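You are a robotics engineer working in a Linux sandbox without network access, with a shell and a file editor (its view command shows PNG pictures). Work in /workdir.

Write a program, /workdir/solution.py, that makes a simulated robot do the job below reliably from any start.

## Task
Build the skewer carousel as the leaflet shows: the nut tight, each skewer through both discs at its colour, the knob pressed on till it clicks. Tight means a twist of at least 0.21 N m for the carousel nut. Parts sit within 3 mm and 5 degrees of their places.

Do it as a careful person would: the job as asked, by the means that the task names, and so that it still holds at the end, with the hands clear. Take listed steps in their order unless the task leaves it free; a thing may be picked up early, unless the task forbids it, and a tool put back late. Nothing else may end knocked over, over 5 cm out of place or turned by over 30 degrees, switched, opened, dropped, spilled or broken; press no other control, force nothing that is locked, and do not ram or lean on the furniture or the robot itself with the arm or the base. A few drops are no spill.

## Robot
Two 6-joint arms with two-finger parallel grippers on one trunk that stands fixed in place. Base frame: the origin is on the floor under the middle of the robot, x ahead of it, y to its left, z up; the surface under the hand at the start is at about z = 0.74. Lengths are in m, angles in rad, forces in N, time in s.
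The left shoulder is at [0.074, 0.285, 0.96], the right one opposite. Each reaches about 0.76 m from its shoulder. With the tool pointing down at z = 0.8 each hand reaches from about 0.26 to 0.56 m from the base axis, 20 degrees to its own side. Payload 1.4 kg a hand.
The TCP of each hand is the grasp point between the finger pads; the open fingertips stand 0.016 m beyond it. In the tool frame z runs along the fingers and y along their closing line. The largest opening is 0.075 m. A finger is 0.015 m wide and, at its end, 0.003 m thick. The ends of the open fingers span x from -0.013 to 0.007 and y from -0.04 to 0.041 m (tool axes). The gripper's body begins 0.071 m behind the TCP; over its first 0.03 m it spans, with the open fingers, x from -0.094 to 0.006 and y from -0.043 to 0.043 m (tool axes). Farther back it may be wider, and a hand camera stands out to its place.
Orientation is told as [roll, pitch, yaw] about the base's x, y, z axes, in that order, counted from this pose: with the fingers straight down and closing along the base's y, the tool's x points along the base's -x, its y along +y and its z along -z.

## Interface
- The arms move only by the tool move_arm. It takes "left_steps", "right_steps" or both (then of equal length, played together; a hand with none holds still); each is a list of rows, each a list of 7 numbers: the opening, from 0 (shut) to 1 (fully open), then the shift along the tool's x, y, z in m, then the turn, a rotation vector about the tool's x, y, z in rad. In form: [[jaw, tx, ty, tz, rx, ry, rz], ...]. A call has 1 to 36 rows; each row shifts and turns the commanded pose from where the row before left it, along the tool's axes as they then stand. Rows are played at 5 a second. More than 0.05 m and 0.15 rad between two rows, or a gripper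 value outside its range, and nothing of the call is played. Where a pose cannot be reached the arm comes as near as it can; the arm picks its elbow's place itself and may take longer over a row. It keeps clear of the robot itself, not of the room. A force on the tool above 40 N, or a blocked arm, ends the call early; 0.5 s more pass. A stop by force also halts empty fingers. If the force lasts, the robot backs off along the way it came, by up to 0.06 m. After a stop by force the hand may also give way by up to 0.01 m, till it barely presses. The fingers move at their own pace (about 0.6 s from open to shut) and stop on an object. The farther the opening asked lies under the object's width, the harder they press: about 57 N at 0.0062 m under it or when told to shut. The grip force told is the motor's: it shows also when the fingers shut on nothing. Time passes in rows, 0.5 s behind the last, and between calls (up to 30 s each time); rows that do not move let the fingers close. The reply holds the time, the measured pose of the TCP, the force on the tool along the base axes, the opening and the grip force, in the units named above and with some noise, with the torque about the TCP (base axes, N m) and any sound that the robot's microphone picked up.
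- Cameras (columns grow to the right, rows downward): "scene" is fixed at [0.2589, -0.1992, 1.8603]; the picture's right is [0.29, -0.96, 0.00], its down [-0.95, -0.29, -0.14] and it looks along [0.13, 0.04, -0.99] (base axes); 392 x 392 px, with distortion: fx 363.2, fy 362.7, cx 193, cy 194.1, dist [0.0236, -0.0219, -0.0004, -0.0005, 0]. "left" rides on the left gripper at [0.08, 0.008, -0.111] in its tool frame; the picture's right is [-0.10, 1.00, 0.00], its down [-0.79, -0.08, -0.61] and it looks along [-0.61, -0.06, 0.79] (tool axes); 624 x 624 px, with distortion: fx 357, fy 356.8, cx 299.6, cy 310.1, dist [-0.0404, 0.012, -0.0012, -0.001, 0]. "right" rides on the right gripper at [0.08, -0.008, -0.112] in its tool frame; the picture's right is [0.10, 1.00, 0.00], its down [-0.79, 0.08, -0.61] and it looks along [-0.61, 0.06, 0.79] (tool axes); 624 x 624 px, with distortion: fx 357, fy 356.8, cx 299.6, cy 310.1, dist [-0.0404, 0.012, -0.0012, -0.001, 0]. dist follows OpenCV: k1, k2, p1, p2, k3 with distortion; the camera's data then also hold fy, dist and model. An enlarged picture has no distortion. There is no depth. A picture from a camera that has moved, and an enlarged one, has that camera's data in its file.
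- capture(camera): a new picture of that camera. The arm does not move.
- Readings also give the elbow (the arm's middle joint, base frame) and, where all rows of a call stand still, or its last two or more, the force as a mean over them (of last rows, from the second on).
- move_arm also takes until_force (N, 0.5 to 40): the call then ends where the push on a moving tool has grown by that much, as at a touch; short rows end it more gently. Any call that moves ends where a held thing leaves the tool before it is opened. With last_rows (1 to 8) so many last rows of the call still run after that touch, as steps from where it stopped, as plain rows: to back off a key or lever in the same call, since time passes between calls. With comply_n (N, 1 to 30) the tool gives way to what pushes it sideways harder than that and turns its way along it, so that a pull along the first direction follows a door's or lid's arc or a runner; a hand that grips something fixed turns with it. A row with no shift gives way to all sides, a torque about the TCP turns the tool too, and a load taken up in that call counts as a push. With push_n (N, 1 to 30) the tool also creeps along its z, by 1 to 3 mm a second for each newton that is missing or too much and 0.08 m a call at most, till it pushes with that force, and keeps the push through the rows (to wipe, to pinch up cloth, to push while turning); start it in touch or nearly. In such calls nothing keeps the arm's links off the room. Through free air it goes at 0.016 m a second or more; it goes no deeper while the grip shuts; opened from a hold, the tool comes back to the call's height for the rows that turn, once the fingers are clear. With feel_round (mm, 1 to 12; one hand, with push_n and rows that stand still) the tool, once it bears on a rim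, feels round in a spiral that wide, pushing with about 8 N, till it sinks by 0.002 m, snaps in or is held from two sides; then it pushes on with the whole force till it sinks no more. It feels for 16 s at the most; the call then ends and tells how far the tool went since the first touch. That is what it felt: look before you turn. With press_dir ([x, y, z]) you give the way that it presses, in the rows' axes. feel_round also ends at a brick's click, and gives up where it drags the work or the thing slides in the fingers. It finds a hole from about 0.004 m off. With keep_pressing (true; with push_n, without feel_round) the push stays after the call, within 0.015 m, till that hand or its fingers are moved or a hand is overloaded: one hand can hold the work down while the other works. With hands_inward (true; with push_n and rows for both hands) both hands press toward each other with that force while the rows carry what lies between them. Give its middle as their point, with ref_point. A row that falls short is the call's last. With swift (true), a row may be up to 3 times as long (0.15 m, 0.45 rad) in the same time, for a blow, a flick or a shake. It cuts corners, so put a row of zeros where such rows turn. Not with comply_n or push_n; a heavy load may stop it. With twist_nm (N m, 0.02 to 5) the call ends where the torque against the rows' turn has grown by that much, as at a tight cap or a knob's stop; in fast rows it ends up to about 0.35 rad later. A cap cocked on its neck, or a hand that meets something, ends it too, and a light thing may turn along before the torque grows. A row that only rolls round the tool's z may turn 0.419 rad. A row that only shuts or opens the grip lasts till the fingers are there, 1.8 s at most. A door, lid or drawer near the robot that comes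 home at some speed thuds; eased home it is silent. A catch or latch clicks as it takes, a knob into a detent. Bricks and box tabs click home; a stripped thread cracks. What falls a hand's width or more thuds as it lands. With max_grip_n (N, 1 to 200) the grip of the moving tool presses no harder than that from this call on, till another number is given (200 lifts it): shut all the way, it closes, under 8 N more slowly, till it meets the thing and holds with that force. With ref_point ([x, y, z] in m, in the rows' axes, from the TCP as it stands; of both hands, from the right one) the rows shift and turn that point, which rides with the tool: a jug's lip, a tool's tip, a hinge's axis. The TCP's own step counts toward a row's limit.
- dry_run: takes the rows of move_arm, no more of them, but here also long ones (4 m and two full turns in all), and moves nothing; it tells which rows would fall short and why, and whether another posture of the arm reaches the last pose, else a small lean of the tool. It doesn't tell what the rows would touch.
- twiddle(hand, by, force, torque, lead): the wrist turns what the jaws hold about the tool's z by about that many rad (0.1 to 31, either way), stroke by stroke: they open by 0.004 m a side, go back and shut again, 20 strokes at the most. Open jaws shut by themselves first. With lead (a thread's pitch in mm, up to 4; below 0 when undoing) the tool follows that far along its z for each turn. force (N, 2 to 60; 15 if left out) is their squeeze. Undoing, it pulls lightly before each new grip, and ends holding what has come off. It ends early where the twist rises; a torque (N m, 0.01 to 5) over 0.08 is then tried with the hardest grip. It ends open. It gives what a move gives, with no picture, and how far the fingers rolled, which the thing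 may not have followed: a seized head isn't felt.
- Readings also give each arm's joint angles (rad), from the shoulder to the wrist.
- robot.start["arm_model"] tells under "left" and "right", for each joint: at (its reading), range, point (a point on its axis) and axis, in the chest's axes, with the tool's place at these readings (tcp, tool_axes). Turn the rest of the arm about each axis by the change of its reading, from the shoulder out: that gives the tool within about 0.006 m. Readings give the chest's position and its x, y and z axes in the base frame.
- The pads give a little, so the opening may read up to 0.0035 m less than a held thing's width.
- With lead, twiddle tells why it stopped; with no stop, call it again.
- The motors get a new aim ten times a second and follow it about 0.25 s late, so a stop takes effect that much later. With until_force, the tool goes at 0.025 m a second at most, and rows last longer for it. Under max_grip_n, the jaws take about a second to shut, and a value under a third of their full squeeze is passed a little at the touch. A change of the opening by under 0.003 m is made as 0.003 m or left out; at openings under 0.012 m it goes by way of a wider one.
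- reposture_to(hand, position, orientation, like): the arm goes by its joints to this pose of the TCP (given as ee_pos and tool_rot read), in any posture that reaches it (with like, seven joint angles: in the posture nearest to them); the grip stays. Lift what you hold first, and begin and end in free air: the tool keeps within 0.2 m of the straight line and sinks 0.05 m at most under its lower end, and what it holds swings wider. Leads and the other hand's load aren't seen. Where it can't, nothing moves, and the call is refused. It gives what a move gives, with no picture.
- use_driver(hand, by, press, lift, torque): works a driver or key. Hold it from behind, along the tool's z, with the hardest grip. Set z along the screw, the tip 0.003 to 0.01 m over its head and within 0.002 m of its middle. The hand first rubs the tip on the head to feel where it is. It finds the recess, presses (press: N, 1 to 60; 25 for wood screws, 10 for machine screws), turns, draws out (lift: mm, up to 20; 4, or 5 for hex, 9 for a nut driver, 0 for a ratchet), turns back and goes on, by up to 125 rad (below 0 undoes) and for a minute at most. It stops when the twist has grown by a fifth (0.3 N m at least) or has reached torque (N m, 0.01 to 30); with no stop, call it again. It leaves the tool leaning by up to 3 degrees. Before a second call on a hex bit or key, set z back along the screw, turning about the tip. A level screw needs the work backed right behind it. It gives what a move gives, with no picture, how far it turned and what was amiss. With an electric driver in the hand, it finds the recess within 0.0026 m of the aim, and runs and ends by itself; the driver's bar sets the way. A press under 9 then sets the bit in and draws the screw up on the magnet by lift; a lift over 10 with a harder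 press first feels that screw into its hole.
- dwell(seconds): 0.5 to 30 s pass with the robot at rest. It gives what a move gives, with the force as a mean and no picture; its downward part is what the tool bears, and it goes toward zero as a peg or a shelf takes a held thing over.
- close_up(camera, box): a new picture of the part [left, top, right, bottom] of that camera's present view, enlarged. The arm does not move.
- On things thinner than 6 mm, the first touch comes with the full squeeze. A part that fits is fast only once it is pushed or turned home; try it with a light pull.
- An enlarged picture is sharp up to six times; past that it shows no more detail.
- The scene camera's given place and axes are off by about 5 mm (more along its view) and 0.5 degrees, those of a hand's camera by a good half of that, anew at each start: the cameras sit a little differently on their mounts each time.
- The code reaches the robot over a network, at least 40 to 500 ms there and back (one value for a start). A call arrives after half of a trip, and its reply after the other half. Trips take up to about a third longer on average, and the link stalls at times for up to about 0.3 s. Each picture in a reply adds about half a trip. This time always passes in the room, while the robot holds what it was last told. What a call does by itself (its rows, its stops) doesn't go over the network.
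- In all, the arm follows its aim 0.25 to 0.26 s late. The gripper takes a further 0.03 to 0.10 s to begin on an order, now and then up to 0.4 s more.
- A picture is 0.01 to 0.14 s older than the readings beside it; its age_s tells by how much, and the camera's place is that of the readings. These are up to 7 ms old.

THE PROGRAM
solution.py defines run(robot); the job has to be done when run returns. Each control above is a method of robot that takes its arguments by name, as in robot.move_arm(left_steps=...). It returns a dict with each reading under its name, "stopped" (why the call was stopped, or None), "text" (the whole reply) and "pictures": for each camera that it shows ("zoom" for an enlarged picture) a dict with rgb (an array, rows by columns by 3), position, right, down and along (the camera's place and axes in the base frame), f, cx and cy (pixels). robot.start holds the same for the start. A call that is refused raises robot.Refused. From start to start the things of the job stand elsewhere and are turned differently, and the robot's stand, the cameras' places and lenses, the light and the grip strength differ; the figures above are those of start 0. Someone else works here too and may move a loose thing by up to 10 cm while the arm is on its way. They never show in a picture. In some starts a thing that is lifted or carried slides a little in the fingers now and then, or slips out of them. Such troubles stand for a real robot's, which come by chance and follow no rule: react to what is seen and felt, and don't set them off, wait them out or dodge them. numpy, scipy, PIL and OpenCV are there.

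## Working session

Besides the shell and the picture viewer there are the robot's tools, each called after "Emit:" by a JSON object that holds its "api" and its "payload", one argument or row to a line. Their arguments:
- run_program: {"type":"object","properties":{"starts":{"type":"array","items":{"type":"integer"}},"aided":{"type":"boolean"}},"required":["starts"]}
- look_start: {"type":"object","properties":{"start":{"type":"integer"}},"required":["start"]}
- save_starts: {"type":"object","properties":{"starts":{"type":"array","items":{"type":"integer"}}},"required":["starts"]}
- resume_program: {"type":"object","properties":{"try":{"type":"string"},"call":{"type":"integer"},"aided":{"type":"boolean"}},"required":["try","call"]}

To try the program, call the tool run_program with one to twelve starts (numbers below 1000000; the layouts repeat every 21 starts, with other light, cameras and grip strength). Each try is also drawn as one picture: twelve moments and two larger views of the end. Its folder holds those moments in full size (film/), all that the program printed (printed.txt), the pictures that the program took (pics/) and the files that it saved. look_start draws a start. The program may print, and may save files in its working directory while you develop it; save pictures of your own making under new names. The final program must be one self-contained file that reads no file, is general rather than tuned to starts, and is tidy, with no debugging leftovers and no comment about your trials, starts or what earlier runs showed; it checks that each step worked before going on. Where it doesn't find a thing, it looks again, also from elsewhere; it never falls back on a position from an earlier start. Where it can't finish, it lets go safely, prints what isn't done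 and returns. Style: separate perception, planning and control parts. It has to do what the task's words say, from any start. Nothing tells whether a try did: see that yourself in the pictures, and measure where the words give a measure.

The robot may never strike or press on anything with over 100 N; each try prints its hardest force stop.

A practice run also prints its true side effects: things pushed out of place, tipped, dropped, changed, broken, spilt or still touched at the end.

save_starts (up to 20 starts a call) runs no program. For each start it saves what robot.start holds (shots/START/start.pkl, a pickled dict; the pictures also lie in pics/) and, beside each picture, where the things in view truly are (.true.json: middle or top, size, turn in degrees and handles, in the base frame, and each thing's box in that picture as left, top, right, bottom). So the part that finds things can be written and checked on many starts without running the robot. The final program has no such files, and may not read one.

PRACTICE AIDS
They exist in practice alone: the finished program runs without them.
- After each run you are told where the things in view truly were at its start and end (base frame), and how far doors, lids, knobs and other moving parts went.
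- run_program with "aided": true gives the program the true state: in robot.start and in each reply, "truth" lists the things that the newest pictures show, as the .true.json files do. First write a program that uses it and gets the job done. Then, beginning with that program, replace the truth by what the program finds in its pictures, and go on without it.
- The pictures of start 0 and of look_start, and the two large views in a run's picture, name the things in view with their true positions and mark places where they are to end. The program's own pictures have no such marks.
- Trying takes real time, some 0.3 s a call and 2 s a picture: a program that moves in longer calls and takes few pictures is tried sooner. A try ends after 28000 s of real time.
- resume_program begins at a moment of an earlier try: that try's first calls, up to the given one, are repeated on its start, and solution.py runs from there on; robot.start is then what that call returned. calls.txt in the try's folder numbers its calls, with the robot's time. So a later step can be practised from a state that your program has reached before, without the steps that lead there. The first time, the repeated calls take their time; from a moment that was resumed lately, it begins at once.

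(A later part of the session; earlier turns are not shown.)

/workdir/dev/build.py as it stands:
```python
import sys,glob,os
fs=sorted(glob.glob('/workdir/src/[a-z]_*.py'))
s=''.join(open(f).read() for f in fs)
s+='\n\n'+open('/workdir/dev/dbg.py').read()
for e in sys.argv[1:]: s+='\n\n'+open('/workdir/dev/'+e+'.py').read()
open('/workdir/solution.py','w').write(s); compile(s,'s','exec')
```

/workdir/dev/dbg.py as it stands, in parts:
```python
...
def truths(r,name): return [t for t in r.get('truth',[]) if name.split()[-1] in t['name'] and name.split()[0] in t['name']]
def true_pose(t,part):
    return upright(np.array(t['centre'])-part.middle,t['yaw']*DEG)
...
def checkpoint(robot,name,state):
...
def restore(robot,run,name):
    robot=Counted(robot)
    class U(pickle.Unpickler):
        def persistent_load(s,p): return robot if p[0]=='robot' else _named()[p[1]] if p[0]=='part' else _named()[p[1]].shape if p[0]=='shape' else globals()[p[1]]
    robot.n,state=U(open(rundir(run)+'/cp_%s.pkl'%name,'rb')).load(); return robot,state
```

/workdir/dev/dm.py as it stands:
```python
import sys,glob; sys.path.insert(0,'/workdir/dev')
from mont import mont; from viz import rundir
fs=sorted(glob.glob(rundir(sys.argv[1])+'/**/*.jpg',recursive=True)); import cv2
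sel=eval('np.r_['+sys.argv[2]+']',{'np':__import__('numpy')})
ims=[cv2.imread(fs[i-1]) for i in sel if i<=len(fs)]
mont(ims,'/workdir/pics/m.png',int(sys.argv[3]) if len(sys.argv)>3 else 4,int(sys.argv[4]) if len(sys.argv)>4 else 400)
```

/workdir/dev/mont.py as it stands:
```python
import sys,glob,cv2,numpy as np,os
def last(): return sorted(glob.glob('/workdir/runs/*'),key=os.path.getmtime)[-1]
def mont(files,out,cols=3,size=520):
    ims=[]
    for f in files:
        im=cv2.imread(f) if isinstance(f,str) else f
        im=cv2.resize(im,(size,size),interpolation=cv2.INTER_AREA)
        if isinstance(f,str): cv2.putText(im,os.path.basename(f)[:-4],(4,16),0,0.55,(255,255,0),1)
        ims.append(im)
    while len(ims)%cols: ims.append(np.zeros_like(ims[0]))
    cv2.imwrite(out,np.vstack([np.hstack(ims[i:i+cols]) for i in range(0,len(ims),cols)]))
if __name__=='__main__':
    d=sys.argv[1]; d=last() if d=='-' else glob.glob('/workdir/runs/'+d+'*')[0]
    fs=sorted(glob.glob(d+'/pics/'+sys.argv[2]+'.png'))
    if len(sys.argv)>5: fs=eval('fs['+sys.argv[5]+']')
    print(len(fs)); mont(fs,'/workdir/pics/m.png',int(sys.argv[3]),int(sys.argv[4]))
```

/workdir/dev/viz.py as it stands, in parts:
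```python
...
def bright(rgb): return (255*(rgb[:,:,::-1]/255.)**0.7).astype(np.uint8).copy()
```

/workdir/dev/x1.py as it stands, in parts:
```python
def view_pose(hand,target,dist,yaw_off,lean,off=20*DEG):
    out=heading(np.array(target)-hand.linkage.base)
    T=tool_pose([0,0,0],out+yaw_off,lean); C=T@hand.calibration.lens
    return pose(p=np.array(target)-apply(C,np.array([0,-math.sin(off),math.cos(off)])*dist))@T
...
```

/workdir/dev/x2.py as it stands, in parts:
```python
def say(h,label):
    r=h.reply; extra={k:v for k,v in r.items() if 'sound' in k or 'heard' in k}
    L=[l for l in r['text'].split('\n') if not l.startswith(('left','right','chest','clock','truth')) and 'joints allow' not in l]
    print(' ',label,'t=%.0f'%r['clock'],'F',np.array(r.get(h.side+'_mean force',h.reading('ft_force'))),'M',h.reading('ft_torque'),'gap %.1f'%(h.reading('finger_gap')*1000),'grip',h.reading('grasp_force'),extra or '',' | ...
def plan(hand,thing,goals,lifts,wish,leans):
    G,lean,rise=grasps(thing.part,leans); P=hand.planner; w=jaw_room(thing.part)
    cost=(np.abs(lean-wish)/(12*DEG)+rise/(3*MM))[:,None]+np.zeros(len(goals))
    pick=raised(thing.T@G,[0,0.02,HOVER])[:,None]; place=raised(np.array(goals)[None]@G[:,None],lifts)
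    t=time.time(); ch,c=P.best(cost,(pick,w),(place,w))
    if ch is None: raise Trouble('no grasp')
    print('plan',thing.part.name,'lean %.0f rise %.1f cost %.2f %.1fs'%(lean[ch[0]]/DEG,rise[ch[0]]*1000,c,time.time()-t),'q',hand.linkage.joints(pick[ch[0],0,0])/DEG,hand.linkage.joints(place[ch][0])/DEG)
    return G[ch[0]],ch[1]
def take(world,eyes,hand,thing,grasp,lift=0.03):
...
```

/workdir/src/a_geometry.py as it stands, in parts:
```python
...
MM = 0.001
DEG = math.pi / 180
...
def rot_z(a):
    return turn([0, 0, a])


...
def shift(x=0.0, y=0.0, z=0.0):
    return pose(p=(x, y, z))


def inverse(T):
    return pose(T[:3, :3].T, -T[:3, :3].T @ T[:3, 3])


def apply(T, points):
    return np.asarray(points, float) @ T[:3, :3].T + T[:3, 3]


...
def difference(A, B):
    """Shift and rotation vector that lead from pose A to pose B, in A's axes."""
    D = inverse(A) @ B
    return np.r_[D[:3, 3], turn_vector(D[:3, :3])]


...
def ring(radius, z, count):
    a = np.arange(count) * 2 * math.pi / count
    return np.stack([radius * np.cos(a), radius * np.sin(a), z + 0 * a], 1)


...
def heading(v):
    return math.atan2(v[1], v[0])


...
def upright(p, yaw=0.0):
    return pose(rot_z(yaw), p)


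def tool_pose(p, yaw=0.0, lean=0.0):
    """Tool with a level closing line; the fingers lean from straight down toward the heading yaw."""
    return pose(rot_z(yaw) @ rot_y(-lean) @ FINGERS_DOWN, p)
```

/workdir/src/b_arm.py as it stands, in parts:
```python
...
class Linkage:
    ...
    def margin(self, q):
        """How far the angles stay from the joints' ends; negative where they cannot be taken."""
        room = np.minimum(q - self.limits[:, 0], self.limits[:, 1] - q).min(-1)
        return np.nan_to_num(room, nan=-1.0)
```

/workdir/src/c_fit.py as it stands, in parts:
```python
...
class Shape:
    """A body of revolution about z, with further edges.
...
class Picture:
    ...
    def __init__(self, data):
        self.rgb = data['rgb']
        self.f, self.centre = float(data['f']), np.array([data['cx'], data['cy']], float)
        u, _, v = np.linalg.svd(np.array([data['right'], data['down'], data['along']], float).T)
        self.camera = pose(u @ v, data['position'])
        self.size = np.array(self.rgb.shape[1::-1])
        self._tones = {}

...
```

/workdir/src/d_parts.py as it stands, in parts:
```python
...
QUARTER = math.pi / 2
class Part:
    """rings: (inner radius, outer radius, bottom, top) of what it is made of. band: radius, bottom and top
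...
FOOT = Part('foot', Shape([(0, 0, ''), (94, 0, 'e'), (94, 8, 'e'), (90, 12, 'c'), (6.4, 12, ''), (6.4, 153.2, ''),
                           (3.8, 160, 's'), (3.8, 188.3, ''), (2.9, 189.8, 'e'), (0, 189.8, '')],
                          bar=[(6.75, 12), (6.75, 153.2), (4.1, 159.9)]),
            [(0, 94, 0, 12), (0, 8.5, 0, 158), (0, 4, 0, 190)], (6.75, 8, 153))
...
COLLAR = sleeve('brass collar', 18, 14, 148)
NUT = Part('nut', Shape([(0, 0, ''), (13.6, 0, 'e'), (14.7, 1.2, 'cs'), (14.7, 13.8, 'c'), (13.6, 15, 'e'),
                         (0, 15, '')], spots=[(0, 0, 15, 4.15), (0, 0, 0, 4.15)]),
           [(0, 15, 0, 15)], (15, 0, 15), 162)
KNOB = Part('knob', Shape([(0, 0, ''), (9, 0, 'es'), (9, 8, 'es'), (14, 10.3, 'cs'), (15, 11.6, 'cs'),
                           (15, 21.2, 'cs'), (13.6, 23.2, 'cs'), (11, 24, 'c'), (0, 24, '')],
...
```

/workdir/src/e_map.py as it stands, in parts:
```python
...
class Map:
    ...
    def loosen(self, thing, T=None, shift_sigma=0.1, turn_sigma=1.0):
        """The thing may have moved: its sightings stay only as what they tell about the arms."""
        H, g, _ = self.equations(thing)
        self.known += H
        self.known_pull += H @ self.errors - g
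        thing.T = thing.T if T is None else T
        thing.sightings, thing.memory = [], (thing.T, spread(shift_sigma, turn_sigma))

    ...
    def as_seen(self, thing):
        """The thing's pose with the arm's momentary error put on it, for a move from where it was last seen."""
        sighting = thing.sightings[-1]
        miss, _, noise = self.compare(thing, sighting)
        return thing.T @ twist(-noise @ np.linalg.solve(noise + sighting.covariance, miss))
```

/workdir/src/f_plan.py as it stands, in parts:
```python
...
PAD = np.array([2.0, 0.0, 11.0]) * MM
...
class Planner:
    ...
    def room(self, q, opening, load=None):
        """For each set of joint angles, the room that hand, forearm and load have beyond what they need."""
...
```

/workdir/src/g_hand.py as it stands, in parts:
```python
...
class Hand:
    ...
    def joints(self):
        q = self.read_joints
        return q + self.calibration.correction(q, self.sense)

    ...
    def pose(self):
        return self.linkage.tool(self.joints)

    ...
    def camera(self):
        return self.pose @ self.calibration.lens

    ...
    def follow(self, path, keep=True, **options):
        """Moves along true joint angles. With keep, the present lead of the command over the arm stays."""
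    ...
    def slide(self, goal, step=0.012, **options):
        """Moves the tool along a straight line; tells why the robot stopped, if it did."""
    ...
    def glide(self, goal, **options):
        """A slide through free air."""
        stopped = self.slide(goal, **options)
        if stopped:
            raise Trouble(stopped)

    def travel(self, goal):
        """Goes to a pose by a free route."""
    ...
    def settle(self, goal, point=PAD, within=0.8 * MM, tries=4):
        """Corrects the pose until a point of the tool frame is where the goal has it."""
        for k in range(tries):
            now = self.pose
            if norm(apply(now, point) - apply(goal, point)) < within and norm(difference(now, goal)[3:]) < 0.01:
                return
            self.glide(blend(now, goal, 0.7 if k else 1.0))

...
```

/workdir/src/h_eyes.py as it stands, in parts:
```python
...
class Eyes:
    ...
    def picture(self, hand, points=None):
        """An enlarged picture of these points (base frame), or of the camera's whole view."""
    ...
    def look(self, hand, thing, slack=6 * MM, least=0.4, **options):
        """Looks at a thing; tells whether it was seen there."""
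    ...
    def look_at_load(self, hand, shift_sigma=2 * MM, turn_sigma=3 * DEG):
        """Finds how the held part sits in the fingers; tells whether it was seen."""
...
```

View /workdir/pics/m.png

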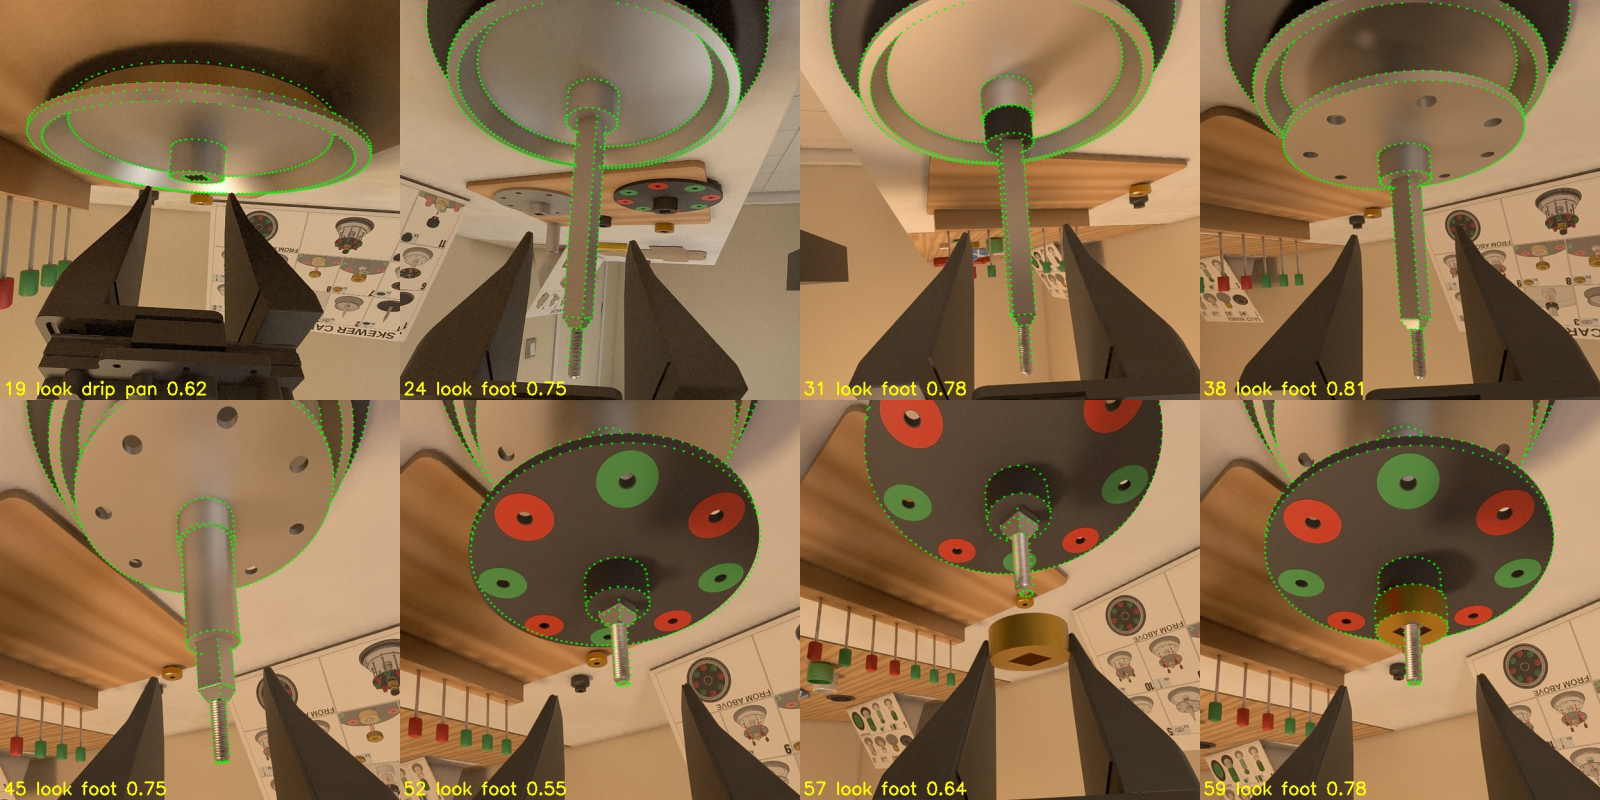

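```bash
cd /workdir; cat > dev/x3.py <<'E'
def tr(r,name):
    t=truths(r,name); return (np.array(t[0]['centre'])*1000,t[0]['yaw'],t[0]['tilt'],{k:v for k,v in t[0].items() if k not in('centre','yaw','tilt','box','size','name')}) if t else None
def spans(hand,F,z,leans,opening):
    P=hand.planner; out={}
    ys=np.arange(-180,180,5)*DEG+heading(F[:3,3]-hand.linkage.base)
    for lean in leans:
        T=np.array([tool_pose(apply(F,[0,0,z]),y,lean*DEG)@pose(p=-PAD) for y in ys]); q=hand.linkage.joints(T)
        ok=hand.linkage.margin(q)>0.08; ok[ok]=P.room(q[ok],opening)>0
        out[lean]=(ys[ok].min()/DEG,ys[ok].max()/DEG,ok.sum()*5) if ok.any() else None
    return out
def run(robot):
    robot,(world,eyes,H,TH)=restore(robot,'020','stacked'); foot=TH[FOOT]; hand=H['right']; nut=TH[NUT]
    for z in (0.196,0.168): print(z,spans(hand,foot.T,z,(0,5,10,15,20,25,30,35,40),0.044))
    goals=[foot.T@pose(rot_z(k*QUARTER/3)) for k in range(12)]
    grasp,k=plan(hand,nut,goals,[0.21,0.19,0.17],25*DEG,np.arange(20,56,2.5)*DEG)
    take(world,eyes,hand,nut,grasp)
    hand.hold=hand.hold@pose(rot_z(0))
    base=heading(foot.T[:3,3]-hand.linkage.base)
    def at(F,z,yaw):
        T=upright(apply(F,[0,0,z]))@inverse(hand.hold); y0=heading(-T[:3,0])
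        return upright(apply(F,[0,0,z]),yaw-y0)@inverse(hand.hold)
    y=base+50*DEG
    hand.travel(at(foot.T,0.205,y)); eyes.look_at_load(hand); eyes.look(hand,foot); F=world.as_seen(foot)
    hand.glide(at(F,0.196,y)); hand.settle(at(F,0.194,y),hand.hold[:3,3],within=0.5*MM)
    eyes.look_at_load(hand); eyes.look(hand,foot); F=world.as_seen(foot); print('  at',difference(upright(F[:3,3]),hand.pose@hand.hold)*1000)
    checkpoint(robot,'nut_above',(world,eyes,H,TH,F,y))
    for z in (0.192,0.190,0.188,0.186,0.184,0.182,0.18):
        st=hand.slide(at(F,z,y),step=0.001,until_force=6); say(hand,'down'); r=robot.close_up(camera='right',box=[200,250,420,470]); print('  at',difference(upright(F[:3,3]),hand.pose@hand.hold)[:3]*1000,tr(r,'carousel nut'))
        if st: break
E
python3 dev/build.py x1 x2 x3
```

```text
(no output)
```

Emit:
{"api": "resume_program", "payload": {
  "try": "020_start3",
  "call": 192,
  "aided": true
}}

```text
start 3: the program crashed; ended at 342 s after 4 calls; force stops 0; side effects: none; picture: runs/021_start3/film.png
truly, at the start (base frame, m): carousel foot middle [0.435, 0.004, 0.835], turned -85.0 degrees; drip pan middle [0.436, -0.227, 0.758], turned 117.0 degrees; short spacer middle [0.473, 0.334, 0.756], turned 177.0 degrees; silver skewer disc middle [0.543, 0.226, 0.758], turned -87.0 degrees; long spacer middle [0.597, 0.381, 0.778], turned 112.0 degrees; black skewer disc middle [0.352, 0.225, 0.758], turned -177.0 degrees; brass collar middle [0.372, 0.398, 0.755], turned -39.0 degrees; red skewer middle [0.344, -0.364, 0.809], turned -93.0 degrees; green skewer middle [0.416, -0.367, 0.809], turned -93.0 degrees; red skewer middle [0.38, -0.365, 0.809], turned -93.0 degrees; green skewer middle [0.524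, -0.373, 0.809], turned -93.0 degrees; red skewer middle [0.452, -0.369, 0.809], turned -93.0 degrees; green skewer middle [0.56, -0.375, 0.809], turned -93.0 degrees; red skewer middle [0.488, -0.371, 0.809], turned -93.0 degrees; green skewer middle [0.596, -0.377, 0.809], turned -93.0 degrees; carousel nut middle [0.622, -0.215, 0.755], turned -1.0 degrees
truly, at the end (base frame, m): carousel foot middle [0.37, -0.013, 0.835], turned -85.0 degrees; drip pan middle [0.371, -0.013, 0.762], turned -175.0 degrees; short spacer middle [0.37, -0.013, 0.78], turned 95.0 degrees; silver skewer disc middle [0.37, -0.013, 0.798], turned -85.0 degrees; long spacer middle [0.37, -0.013, 0.838], turned 95.0 degrees; black skewer disc middle [0.37, -0.013, 0.878], turned -175.0 degrees; brass collar middle [0.37, -0.013, 0.895], turned -84.0 degrees; green skewer middle [0.524, -0.373, 0.809], turned -93.0 degrees; red skewer middle [0.452, -0.369, 0.809], turned -93.0 degrees; green skewer middle [0.56, -0.375, 0.809], turned -93.0 degrees; red skewer middle [0.488, -0.371, 0.809], turned -93.0 degrees; green skewer middle [0.596, -0.377, 0.809], turned -93.0 degrees; carousel nut middle [0.524, -0.197, 0.755], turned 2.0 degrees; lifting knob middle [0.683, -0.297, 0.752], turned 0.0 degrees; skewer board middle [0.475, -0.265, 0.761], turned -93.0 degrees; skewer carousel leaflet middle [0.8, 0.028, 0.873], turned -83.0 degrees
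0.196 {0: (np.float64(-72.84429212916758), np.float64(157.1557078708324), np.int64(120)), 5: (np.float64(-72.84429212916758), np.float64(157.1557078708324), np.int64(235)), 10: (np.float64(-67.8442921291676), np.float64(152.1557078708324), np.int64(225)), 15: (np.float64(-57.844292129167606), np.float64(142.1557078708324), np.int64(205)), 20: (np.float64(-52.844292129167606), np.float64(137.1557078708324), np.int64(195)), 25: (np.float64(-47.8442921291676), np.float64(132.1557078708324), np.int64(185)), 30: (np.float64(-47.8442921291676), np.float64(132.1557078708324), np.int64(185)), 35: (np.float64(-42.844292129167606), np.float64(127.15570787083242), np.int64(175)), 40: (np.float64(-42.844292129167606), np.float64(127.15570787083242), np.int64(175))}
0.168 {0: (np.float64(-72.84429212916758), np.float64(157.1557078708324), np.int64(235)), 5: (np.float64(-72.84429212916758), np.float64(157.1557078708324), np.int64(235)), 10: (np.float64(-67.8442921291676), np.float64(152.1557078708324), np.int64(225)), 15: (np.float64(-67.8442921291676), np.float64(152.1557078708324), np.int64(225)), 20: (np.float64(-62.8442921291676), np.float64(147.1557078708324), np.int64(215)), 25: (np.float64(-57.844292129167606), np.float64(142.1557078708324), np.int64(205)), 30: (np.float64(-52.844292129167606), np.float64(137.1557078708324), np.int64(195)), 35: (np.float64(-47.8442921291676), np.float64(132.1557078708324), np.int64(185)), 40: (np.float64(-47.8442921291676), np.float64(132.1557078708324), np.int64(185))}
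plan nut lean 25 rise 0.0 cost 0.00 0.1s q [ 8.4 65.6 53.2 36.2  1.1  2.3] [41.7 18.5 86.3 50.3  2.3  4.8]
  [1 t=340 r] look nut score 0.51 tilt 0.4 err [-5.9 -9.4  2.6] yaw -2.0 true tilt 0 sd [0.2 0.1 0.2 0.2 0.2 8. ]
  [2 t=342 r] look nut score 0.07 tilt 2.0 err [ 95.9 -29.1   7.2] yaw -5.8 true tilt 0 sd [0.2 0.1 0.2 0.3 0.2 8. ]
Traceback (most recent call last):
  File "solution.py", line 1323, in run
    take(world,eyes,hand,nut,grasp)
    ~~~~^^^^^^^^^^^^^^^^^^^^^^^^^^^
  File "solution.py", line 1251, in take
    hand.glide(shift(z=0.022)@goal); assert eyes.look(hand,thing)
                                            ~~~~~~~~~^^^^^^^^^^^^
AssertionError
```

```bash
cd /workdir/dev; cat > t.py <<'E'
import pickle,cv2,numpy as np
from mont import mont
ims=[]
for s in [1,2,4,6,9,12,14,15,16,17,19,57]:
    st=pickle.load(open('/workdir/shots/%d/start.pkl'%s,'rb')); p=st['pictures']['scene']; im=p['rgb'][:,:,::-1].copy()
    cv2.putText(im,str(s),(5,25),0,.8,(0,255,255),2); ims.append(im); print(s,np.round(p['position'],2),np.round(p['along'],2),round(p['f']),p['rgb'].shape,round(st['pictures']['left']['f']),st['pictures']['left']['rgb'].shape)
mont(ims,'/workdir/pics/m.png',4,392)
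E
python3 t.py
```

```text
1 [ 0.14 -0.11  1.86] [ 0.3   0.03 -0.95] 334 (392, 392, 3) 357 (624, 624, 3)
2 [0.22 0.27 1.87] [ 0.16 -0.21 -0.96] 336 (392, 392, 3) 357 (624, 624, 3)
4 [0.24 0.34 1.83] [ 0.14 -0.37 -0.92] 328 (392, 392, 3) 357 (624, 624, 3)
6 [0.17 0.25 1.86] [ 0.24 -0.21 -0.95] 317 (392, 392, 3) 357 (624, 624, 3)
9 [ 0.32 -0.67  1.62] [ 0.09  0.61 -0.79] 386 (392, 392, 3) 357 (624, 624, 3)
12 [ 0.11 -0.32  1.84] [ 0.22  0.14 -0.97] 337 (392, 392, 3) 357 (624, 624, 3)
14 [0.05 0.36 2.17] [ 0.24 -0.23 -0.94] 449 (392, 392, 3) 357 (624, 624, 3)
15 [ 0.06 -0.01  2.2 ] [ 0.28  0.02 -0.96] 494 (392, 392, 3) 357 (624, 624, 3)
16 [0.18 0.17 1.84] [ 0.23 -0.23 -0.94] 346 (392, 392, 3) 357 (624, 624, 3)
17 [0.17 0.33 1.85] [ 0.24 -0.29 -0.93] 336 (392, 392, 3) 357 (624, 624, 3)
19 [0.24 0.3  1.8 ] [ 0.14 -0.32 -0.94] 324 (392, 392, 3) 357 (624, 624, 3)
57 [0.2  0.19 1.86] [ 0.16 -0.22 -0.96] 331 (392, 392, 3) 357 (624, 624, 3)
```

View /workdir/pics/m.png

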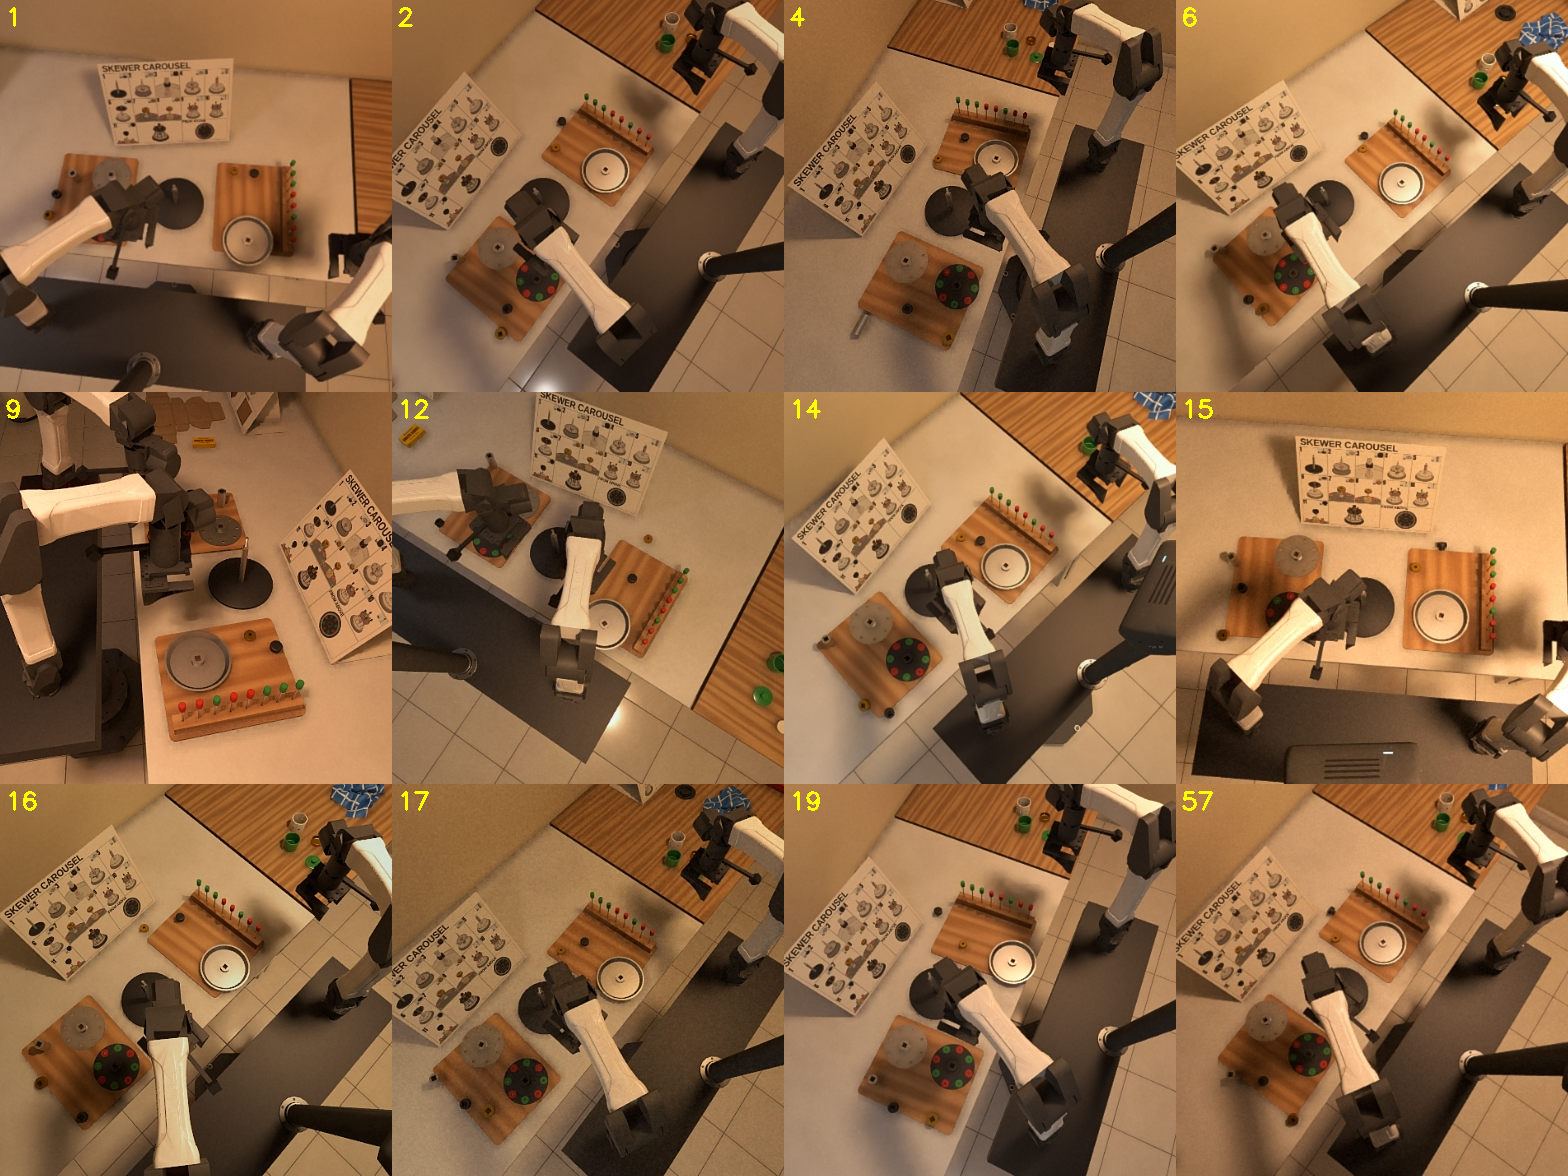

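```bash
cd /workdir; python3 - <<'E'
p='dev/x3.py'; s=open(p).read()
s=s.replace("    for z in (0.196,0.168): print(z,spans(hand,foot.T,z,(0,5,10,15,20,25,30,35,40),0.044))\n","")
s=s.replace("""    take(world,eyes,hand,nut,grasp)
""","""    try: take(world,eyes,hand,nut,grasp)
    except AssertionError:
        hand.travel(shift(z=0.06)@hand.pose); t=truths(robot.capture(camera='scene'),'carousel nut')[0]; world.loosen(nut,true_pose(t,NUT))
        grasp,k=plan(hand,nut,goals,[0.21,0.19,0.17],20*DEG,np.arange(20,56,2.5)*DEG); take(world,eyes,hand,nut,grasp)
""")
open(p,'w').write(s)
E
python3 dev/build.py x1 x2 x3
```

```text
(no output)
```

Emit:
{"api": "resume_program", "payload": {
  "try": "020_start3",
  "call": 192,
  "aided": true
}}

```text
start 3: the program ran to its end; ended at 373 s after 31 calls; force stops 0; side effects: carousel nut is still touched; picture: runs/022_start3/film.png
truly, at the start (base frame, m): carousel foot middle [0.435, 0.004, 0.835], turned -85.0 degrees; drip pan middle [0.436, -0.227, 0.758], turned 117.0 degrees; short spacer middle [0.473, 0.334, 0.756], turned 177.0 degrees; silver skewer disc middle [0.543, 0.226, 0.758], turned -87.0 degrees; long spacer middle [0.597, 0.381, 0.778], turned 112.0 degrees; black skewer disc middle [0.352, 0.225, 0.758], turned -177.0 degrees; brass collar middle [0.372, 0.398, 0.755], turned -39.0 degrees; red skewer middle [0.344, -0.364, 0.809], turned -93.0 degrees; green skewer middle [0.416, -0.367, 0.809], turned -93.0 degrees; red skewer middle [0.38, -0.365, 0.809], turned -93.0 degrees; green skewer middle [0.524, -0.373, 0.809], turned -93.0 degrees; red skewer middle [0.452, -0.369, 0.809], turned -93.0 degrees; green skewer middle [0.56, -0.375, 0.809], turned -93.0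 degrees; red skewer middle [0.488, -0.371, 0.809], turned -93.0 degrees; green skewer middle [0.596, -0.377, 0.809], turned -93.0 degrees; carousel nut middle [0.622, -0.215, 0.755], turned -1.0 degrees
truly, at the end (base frame, m): carousel foot middle [0.37, -0.013, 0.835], turned -85.0 degrees; drip pan middle [0.371, -0.013, 0.762], turned -175.0 degrees; silver skewer disc middle [0.37, -0.013, 0.798], turned -85.0 degrees; long spacer middle [0.37, -0.013, 0.838], turned 95.0 degrees; black skewer disc middle [0.37, -0.013, 0.878], turned -175.0 degrees; brass collar middle [0.37, -0.013, 0.895], turned -84.0 degrees; red skewer middle [0.344, -0.364, 0.809], turned -93.0 degrees; green skewer middle [0.416, -0.367, 0.809], turned -93.0 degrees; red skewer middle [0.38, -0.365, 0.809], turned -93.0 degrees; green skewer middle [0.524, -0.373, 0.809], turned -93.0 degrees; red skewer middle [0.452, -0.369, 0.809], turned -93.0 degrees; green skewer middle [0.56, -0.375, 0.809], turned -93.0 degrees; red skewer middle [0.488, -0.371, 0.809], turned -93.0 degrees; green skewer middle [0.596, -0.377, 0.809], turned -93.0 degrees; carousel nut middle [0.37, -0.009, 0.937], turned 81.0 degrees; lifting knob middle [0.683, -0.297, 0.752], turned 0.0 degrees
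plan nut lean 25 rise 0.0 cost 0.00 0.1s q [ 8.4 65.6 53.2 36.2  1.1  2.3] [41.7 18.5 86.3 50.3  2.3  4.8]
  [1 t=340 r] look nut score 0.52 tilt 0.4 err [-6.1 -9.6  2.5] yaw -1.7 true tilt 0 sd [0.2 0.1 0.2 0.2 0.2 8. ]
  [2 t=342 r] look nut score 0.07 tilt 0.4 err [ 94.4 -30.    7.6] yaw -5.5 true tilt 0 sd [0.2 0.1 0.2 0.3 0.2 8. ]
plan nut lean 20 rise 0.0 cost 0.00 0.1s q [12.4 47.9 86.6 25.5  0.5  1.5] [41.9 23.6 78.3 58.2  1.8  4.8]
  [3 t=347 r] look nut score 0.41 tilt 0.5 err [-5.2 -8.5  2.9] yaw -1.2 true tilt 0 sd [0.2 0.1 0.2 0.2 0.2 8. ]
  [4 t=349 r] look nut score 0.50 tilt 0.4 err [-5.7 -8.9  2.3] yaw -1.3 true tilt 0 sd [0.1 0.  0.1 0.1 0.1 8. ]
  down t=352 F [ 0.4 -0.4  1.6] M [-0.01, 0.04, 0.02] gap 43.1 grip 0.1  
  at [ 0.4 -0.4  0.5  4.5 -0.3  1.2]
  shut t=353 F [-0.3 -0.1  1. ] M [0.02, 0.05, 0.01] gap 28.4 grip 53.9  
  lifted t=355 F [ 0.1  0.2 -2. ] M [0.03, -0.02, -0.02] gap 28.3 grip 54.5  
  [5 t=355 r] load nut score 0.57 tilt 0.7 err [-5.6 -7.8  2. ] yaw -1.6 true tilt 0 sd [0.2 0.1 0.1 0.1 0.1 3. ]
  hold change [-0.2 -0.  -1.  -6.  -0.8 -6.3]
  [6 t=361 r] load nut score 0.57 tilt 0.5 err [ 1.3 -8.6  2.6] yaw -1.4 true tilt 1 sd [0.2 0.1 0.1 0.1 0.1 3. ]
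  [7 t=361 r] look foot score 0.81 tilt 0.2 err [ 0.5 -4.5 -0. ] yaw 0.2 true tilt 0 sd [0.2 0.1 0.1 0.  0.1 8. ]
  [8 t=367 r] load nut score 0.60 tilt 0.3 err [ 1.5 -8.6  2.4] yaw -2.6 true tilt 0 sd [0.2 0.1 0.1 0.1 0.1 3. ]
  [9 t=367 r] look foot score 0.81 tilt 0.1 err [ 1.6 -4.8 -0.3] yaw 0.1 true tilt 0 sd [0.2 0.1 0.1 0.  0.1 8. ]
  at [   0.     0.5  194.3    1.9    2.2 1386.7]
CHECKPOINT nut_above call 217
  down t=369 F [ 0.7 -0.6  1.7] M [0.0, 0.01, 0.0] gap 28.3 grip 54.1  
  at [ -0.6   0.1 192.4] (array([371.,  -9., 937.]), 81.0, 0, {'foot_top_z': [0.93, 0.945]})
  down t=371 F [0.3 0.2 3.8] M [0.02, 0.03, -0.03] gap 28.3 grip 54.2  
  at [ -0.5  -0.1 191.7] (array([370.,  -9., 937.]), 81.0, 0, {'foot_top_z': [0.93, 0.945]})
  down t=372 F [-0.5  0.1  0.4] M [-0.03, 0.04, 0.01] gap 28.3 grip 54.0  stopped in row 3 (right hand): the force on the tool changed by as much as was asked; the commanded pose now lies on the row's line, as far along as the tool got
  at [ -0.4  -0.  192. ] (array([370.,  -9., 937.]), 81.0, 1, {'foot_top_z': [0.93, 0.945]})
```

```bash
cd /workdir; python3 dev/dm.py 022 "3,4,8" 3 624
```

```text
(no output)
```

View /workdir/pics/m.png

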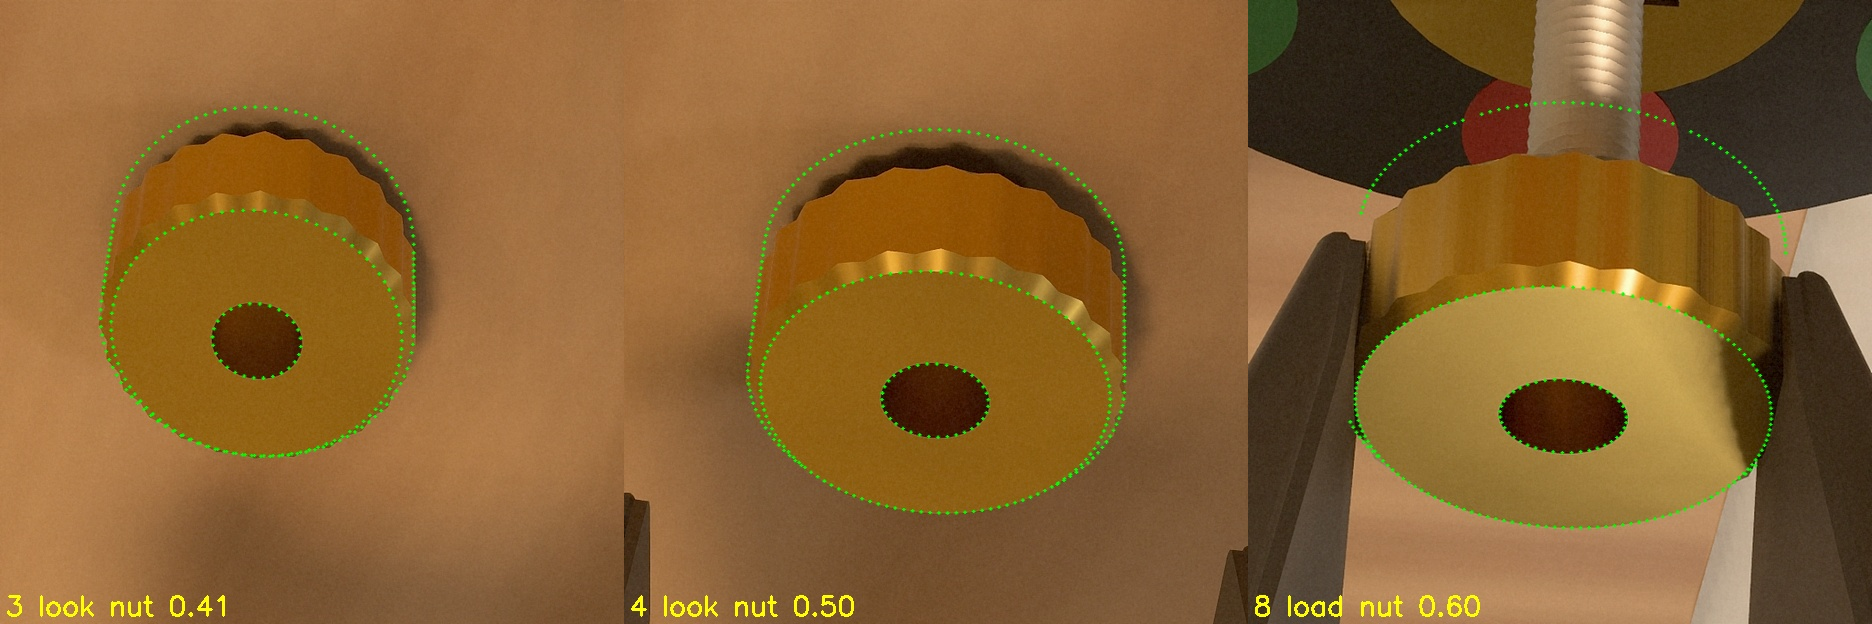

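```bash
cd /workdir; python3 - <<'E'
p='src/d_parts.py'; s=open(p).read()
a=s.index("NUT = Part("); b=s.index("KNOB = Part(")
s=s[:a]+"""NUT = Part('nut', Shape([(0, 0, ''), (9, 0, 'es'), (9, 4, ''), (14, 4, 'e'), (14.8, 5, 'cs'), (14.8, 14, 'c'),
                         (14, 15, 'e'), (0, 15, '')], spots=[(0, 0, 15, 4.27), (0, 0, 0, 4.27)]),
           [(0, 9, 0, 4), (0, 15, 4, 15)], (15, 3, 15), 162)
"""+s[b:]
open(p,'w').write(s)
p='dev/x3.py'; s=open(p).read()
s=s[:s.index('def run(')]+'''def run(robot):
    robot,(world,eyes,H,TH,F,y)=restore(robot,'022','nut_above'); foot=TH[FOOT]; hand=H['right']; L=H['left']
    def at(F,z,yaw):
        T=upright(apply(F,[0,0,z]))@inverse(hand.hold); y0=heading(-T[:3,0])
        return upright(apply(F,[0,0,z]),yaw-y0)@inverse(hand.hold)
    eyes.look_at_load(hand); eyes.look_at_load(hand); eyes.look(hand,foot); F=world.as_seen(foot)
    hand.settle(at(F,0.194,y),hand.hold[:3,3],within=0.5*MM)
    c=apply(F,[0,0,0.197]); L.opening=0.075
    L.travel(view_pose(L,c,0.25,0,35*DEG,off=-17*DEG)); p=eyes.picture(L,c+ring(0.02,0,4)); cv2.imwrite('side.png',bright(p.rgb)); print(apply(inverse(eyes.camera(p)),c),p.f,eyes.camera(p)[:3,3]-c)
    eyes.look_at_load(hand); eyes.look(hand,foot); F=world.as_seen(foot);hand.settle(at(F,0.194,y),hand.hold[:3,3],within=0.5*MM)
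    for z in (0.191,0.188,0.185,0.182,0.179):
        st=hand.slide(at(F,z,y),step=0.001,until_force=6); say(hand,'down'); r=robot.close_up(camera='right',box=[200,250,420,470]); print('  at',difference(upright(F[:3,3]),hand.pose@hand.hold)[:3]*1000,tr(r,'carousel nut'))
        if st: break
    p=eyes.picture(L,c+ring(0.02,0,4)); cv2.imwrite('side2.png',bright(p.rgb))
    checkpoint(robot,'nut_on',(world,eyes,H,TH,F,y))
    z=difference(upright(F[:3,3]),hand.pose@hand.hold)[2]-0.001
    for a in (30,60,90,120,150):
        q=hand.linkage.joints(np.array([at(F,z,y-(a-30+10*k)*DEG) for k in (1,2,3)])); hand.follow(q); say(hand,'turned')
        r=robot.close_up(camera='right',box=[200,250,420,470]); print('  at',difference(upright(F[:3,3]),hand.pose@hand.hold)[:3]*1000,tr(r,'carousel nut'))
    p=eyes.picture(L,c+ring(0.02,0,4)); cv2.imwrite('side3.png',bright(p.rgb))
'''
open(p,'w').write(s)
E
python3 dev/build.py x1 x2 x3
```

```text
(no output)
```

Emit:
{"api": "resume_program", "payload": {
  "try": "022_start3",
  "call": 217,
  "aided": true
}}

```text
start 3: the program ran to its end; ended at 401 s after 34 calls; force stops 0; side effects: carousel nut is still touched; picture: runs/023_start3/film.png
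truly, at the start (base frame, m): carousel foot middle [0.435, 0.004, 0.835], turned -85.0 degrees; drip pan middle [0.436, -0.227, 0.758], turned 117.0 degrees; short spacer middle [0.473, 0.334, 0.756], turned 177.0 degrees; silver skewer disc middle [0.543, 0.226, 0.758], turned -87.0 degrees; long spacer middle [0.597, 0.381, 0.778], turned 112.0 degrees; black skewer disc middle [0.352, 0.225, 0.758], turned -177.0 degrees; brass collar middle [0.372, 0.398, 0.755], turned -39.0 degrees; red skewer middle [0.344, -0.364, 0.809], turned -93.0 degrees; green skewer middle [0.416, -0.367, 0.809], turned -93.0 degrees; red skewer middle [0.38, -0.365, 0.809], turned -93.0 degrees; green skewer middle [0.524, -0.373, 0.809], turned -93.0 degrees; red skewer middle [0.452, -0.369, 0.809], turned -93.0 degrees; green skewer middle [0.56, -0.375, 0.809], turned -93.0 degrees; red skewer middle [0.488, -0.371, 0.809], turned -93.0 degrees; green skewer middle [0.596, -0.377, 0.809], turned -93.0 degrees; carousel nut middle [0.622, -0.215, 0.755], turned -1.0 degrees
truly, at the end (base frame, m): carousel foot middle [0.37, -0.013, 0.835], turned -85.0 degrees; drip pan middle [0.371, -0.013, 0.762], turned -175.0 degrees; silver skewer disc middle [0.37, -0.013, 0.798], turned -85.0 degrees; long spacer middle [0.37, -0.013, 0.838], turned 95.0 degrees; black skewer disc middle [0.37, -0.013, 0.878], turned -175.0 degrees; brass collar middle [0.37, -0.013, 0.895], turned -84.0 degrees; red skewer middle [0.344, -0.364, 0.809], turned -93.0 degrees; green skewer middle [0.416, -0.367, 0.809], turned -93.0 degrees; red skewer middle [0.38, -0.365, 0.809], turned -93.0 degrees; green skewer middle [0.524, -0.373, 0.809], turned -93.0 degrees; red skewer middle [0.452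, -0.369, 0.809], turned -93.0 degrees; green skewer middle [0.56, -0.375, 0.809], turned -93.0 degrees; red skewer middle [0.488, -0.371, 0.809], turned -93.0 degrees; green skewer middle [0.596, -0.377, 0.809], turned -93.0 degrees; carousel nut middle [0.37, -0.014, 0.922], turned -58.0 degrees; lifting knob middle [0.683, -0.297, 0.752], turned 0.0 degrees
  [1 t=367 r] load nut score 0.70 tilt 0.3 err [ 1.  -5.   0.8] yaw -3.0 true tilt 0 sd [0.2 0.1 0.1 0.1 0.1 3. ]
  [2 t=367 r] load nut score 0.70 tilt 0.3 err [ 1.  -5.   0.8] yaw -3.0 true tilt 0 sd [0.2 0.1 0.1 0.1 0.1 3. ]
  [3 t=367 r] look foot score 0.81 tilt 0.1 err [ 1.3 -4.8  0. ] yaw 0.0 true tilt 0 sd [0.1 0.1 0.1 0.  0.1 8. ]
[-0.   0.1  0.2] 2108.5 [-0.2  0.2  0. ]
  [4 t=372 r] load nut score 0.71 tilt 0.2 err [ 1.1 -4.8  0.3] yaw -2.3 true tilt 0 sd [0.2 0.1 0.1 0.1 0.1 3. ]
  [5 t=372 r] look foot score 0.81 tilt 0.1 err [ 1.4 -4.8 -0.1] yaw 0.1 true tilt 0 sd [0.1 0.1 0.1 0.  0.1 8. ]
  down t=381 F [ 0.3 -0.4  0.3] M [-0.03, -0.01, 0.01] gap 28.3 grip 54.1  
  at [  0.5   0.6 194.4] (array([372., -12., 942.]), 81.0, 0, {'foot_top_z': [0.934, 0.949]})
  down t=384 F [-2.4 -2.9 -0.3] M [0.03, -0.01, -0.04] gap 28.3 grip 54.3  
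  at [ -0.5  -0.6 187.3] (array([371., -13., 935.]), 81.0, 0, {'foot_top_z': [0.927, 0.942]})
  down t=385 F [1.  0.8 1.3] M [-0.03, -0.01, -0.02] gap 28.3 grip 53.7  
  at [  0.   -0.5 185.3] (array([371., -13., 932.]), 81.0, 0, {'foot_top_z': [0.925, 0.94]})
  down t=387 F [3.4 1.5 0.5] M [-0.06, 0.03, -0.03] gap 28.3 grip 53.6  
  at [  0.1  -0.3 180. ] (array([371., -13., 927.]), 81.0, 0, {'foot_top_z': [0.92, 0.935]})
  down t=389 F [-0.3  0.2 -0.6] M [-0.02, -0.02, 0.0] gap 28.3 grip 53.8  
  at [  0.   -0.3 178.4] (array([371., -13., 925.]), 81.0, 0, {'foot_top_z': [0.918, 0.933]})
CHECKPOINT nut_on call 240
  turned t=391 F [ 0.4 -1.3 -1.6] M [0.02, 0.05, 0.06] gap 28.1 grip 53.8  
  at [ -0.6   0.5 177.5] (array([371., -13., 922.]), 50.0, 1, {'foot_top_z': [0.914, 0.93]})
  turned t=394 F [-1.1 -1.  -2.8] M [0.06, 0.02, 0.04] gap 28.1 grip 54.0  
  at [  0.4   0.1 177.4] (array([371., -13., 922.]), 20.0, 1, {'foot_top_z': [0.914, 0.93]})
  turned t=396 F [-2.1 -4.7 -2.5] M [0.07, -0.01, 0.01] gap 28.1 grip 54.0  
  at [  0.3   0.7 179.2] (array([371., -13., 924.]), -10.0, 1, {'foot_top_z': [0.916, 0.931]})
  turned t=398 F [-3.3 -4.  -1.6] M [0.02, -0.01, 0.04] gap 28.1 grip 54.3  
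  at [  0.8   0.3 177.4] (array([371., -13., 921.]), -40.0, 1, {'foot_top_z': [0.914, 0.929]})
  turned t=400 F [ -4.7 -11.3  -6.1] M [1.62, -1.15, 2.91] gap 28.1 grip 53.9  
  at [ -0.4  -3.2 177.9] (array([370., -14., 922.]), -58.0, 3, {'foot_top_z': [0.913, 0.931]})
```

```bash
cd /workdir; python3 - <<'E'
import cv2,sys; sys.path.insert(0,'dev')
from mont import mont
import glob
d='runs/023_start3/'; f=sorted(glob.glob(d+'film/*')); print(f[-3:])
mont([cv2.imread(d+n) for n in ('side.png','side2.png','side3.png')]+[cv2.imread(f[-1])],'pics/m.png',4,480)
E
tail -4 runs/023_start3/calls.txt | cut -c1-400
```

```text
['runs/023_start3/film/09_385s.png', 'runs/023_start3/film/10_401s.png', 'runs/023_start3/film/11_401s.png']
248 398.4 s close_up
249 400.5 s move_arm
250 400.7 s close_up
251 401.1 s close_up
```

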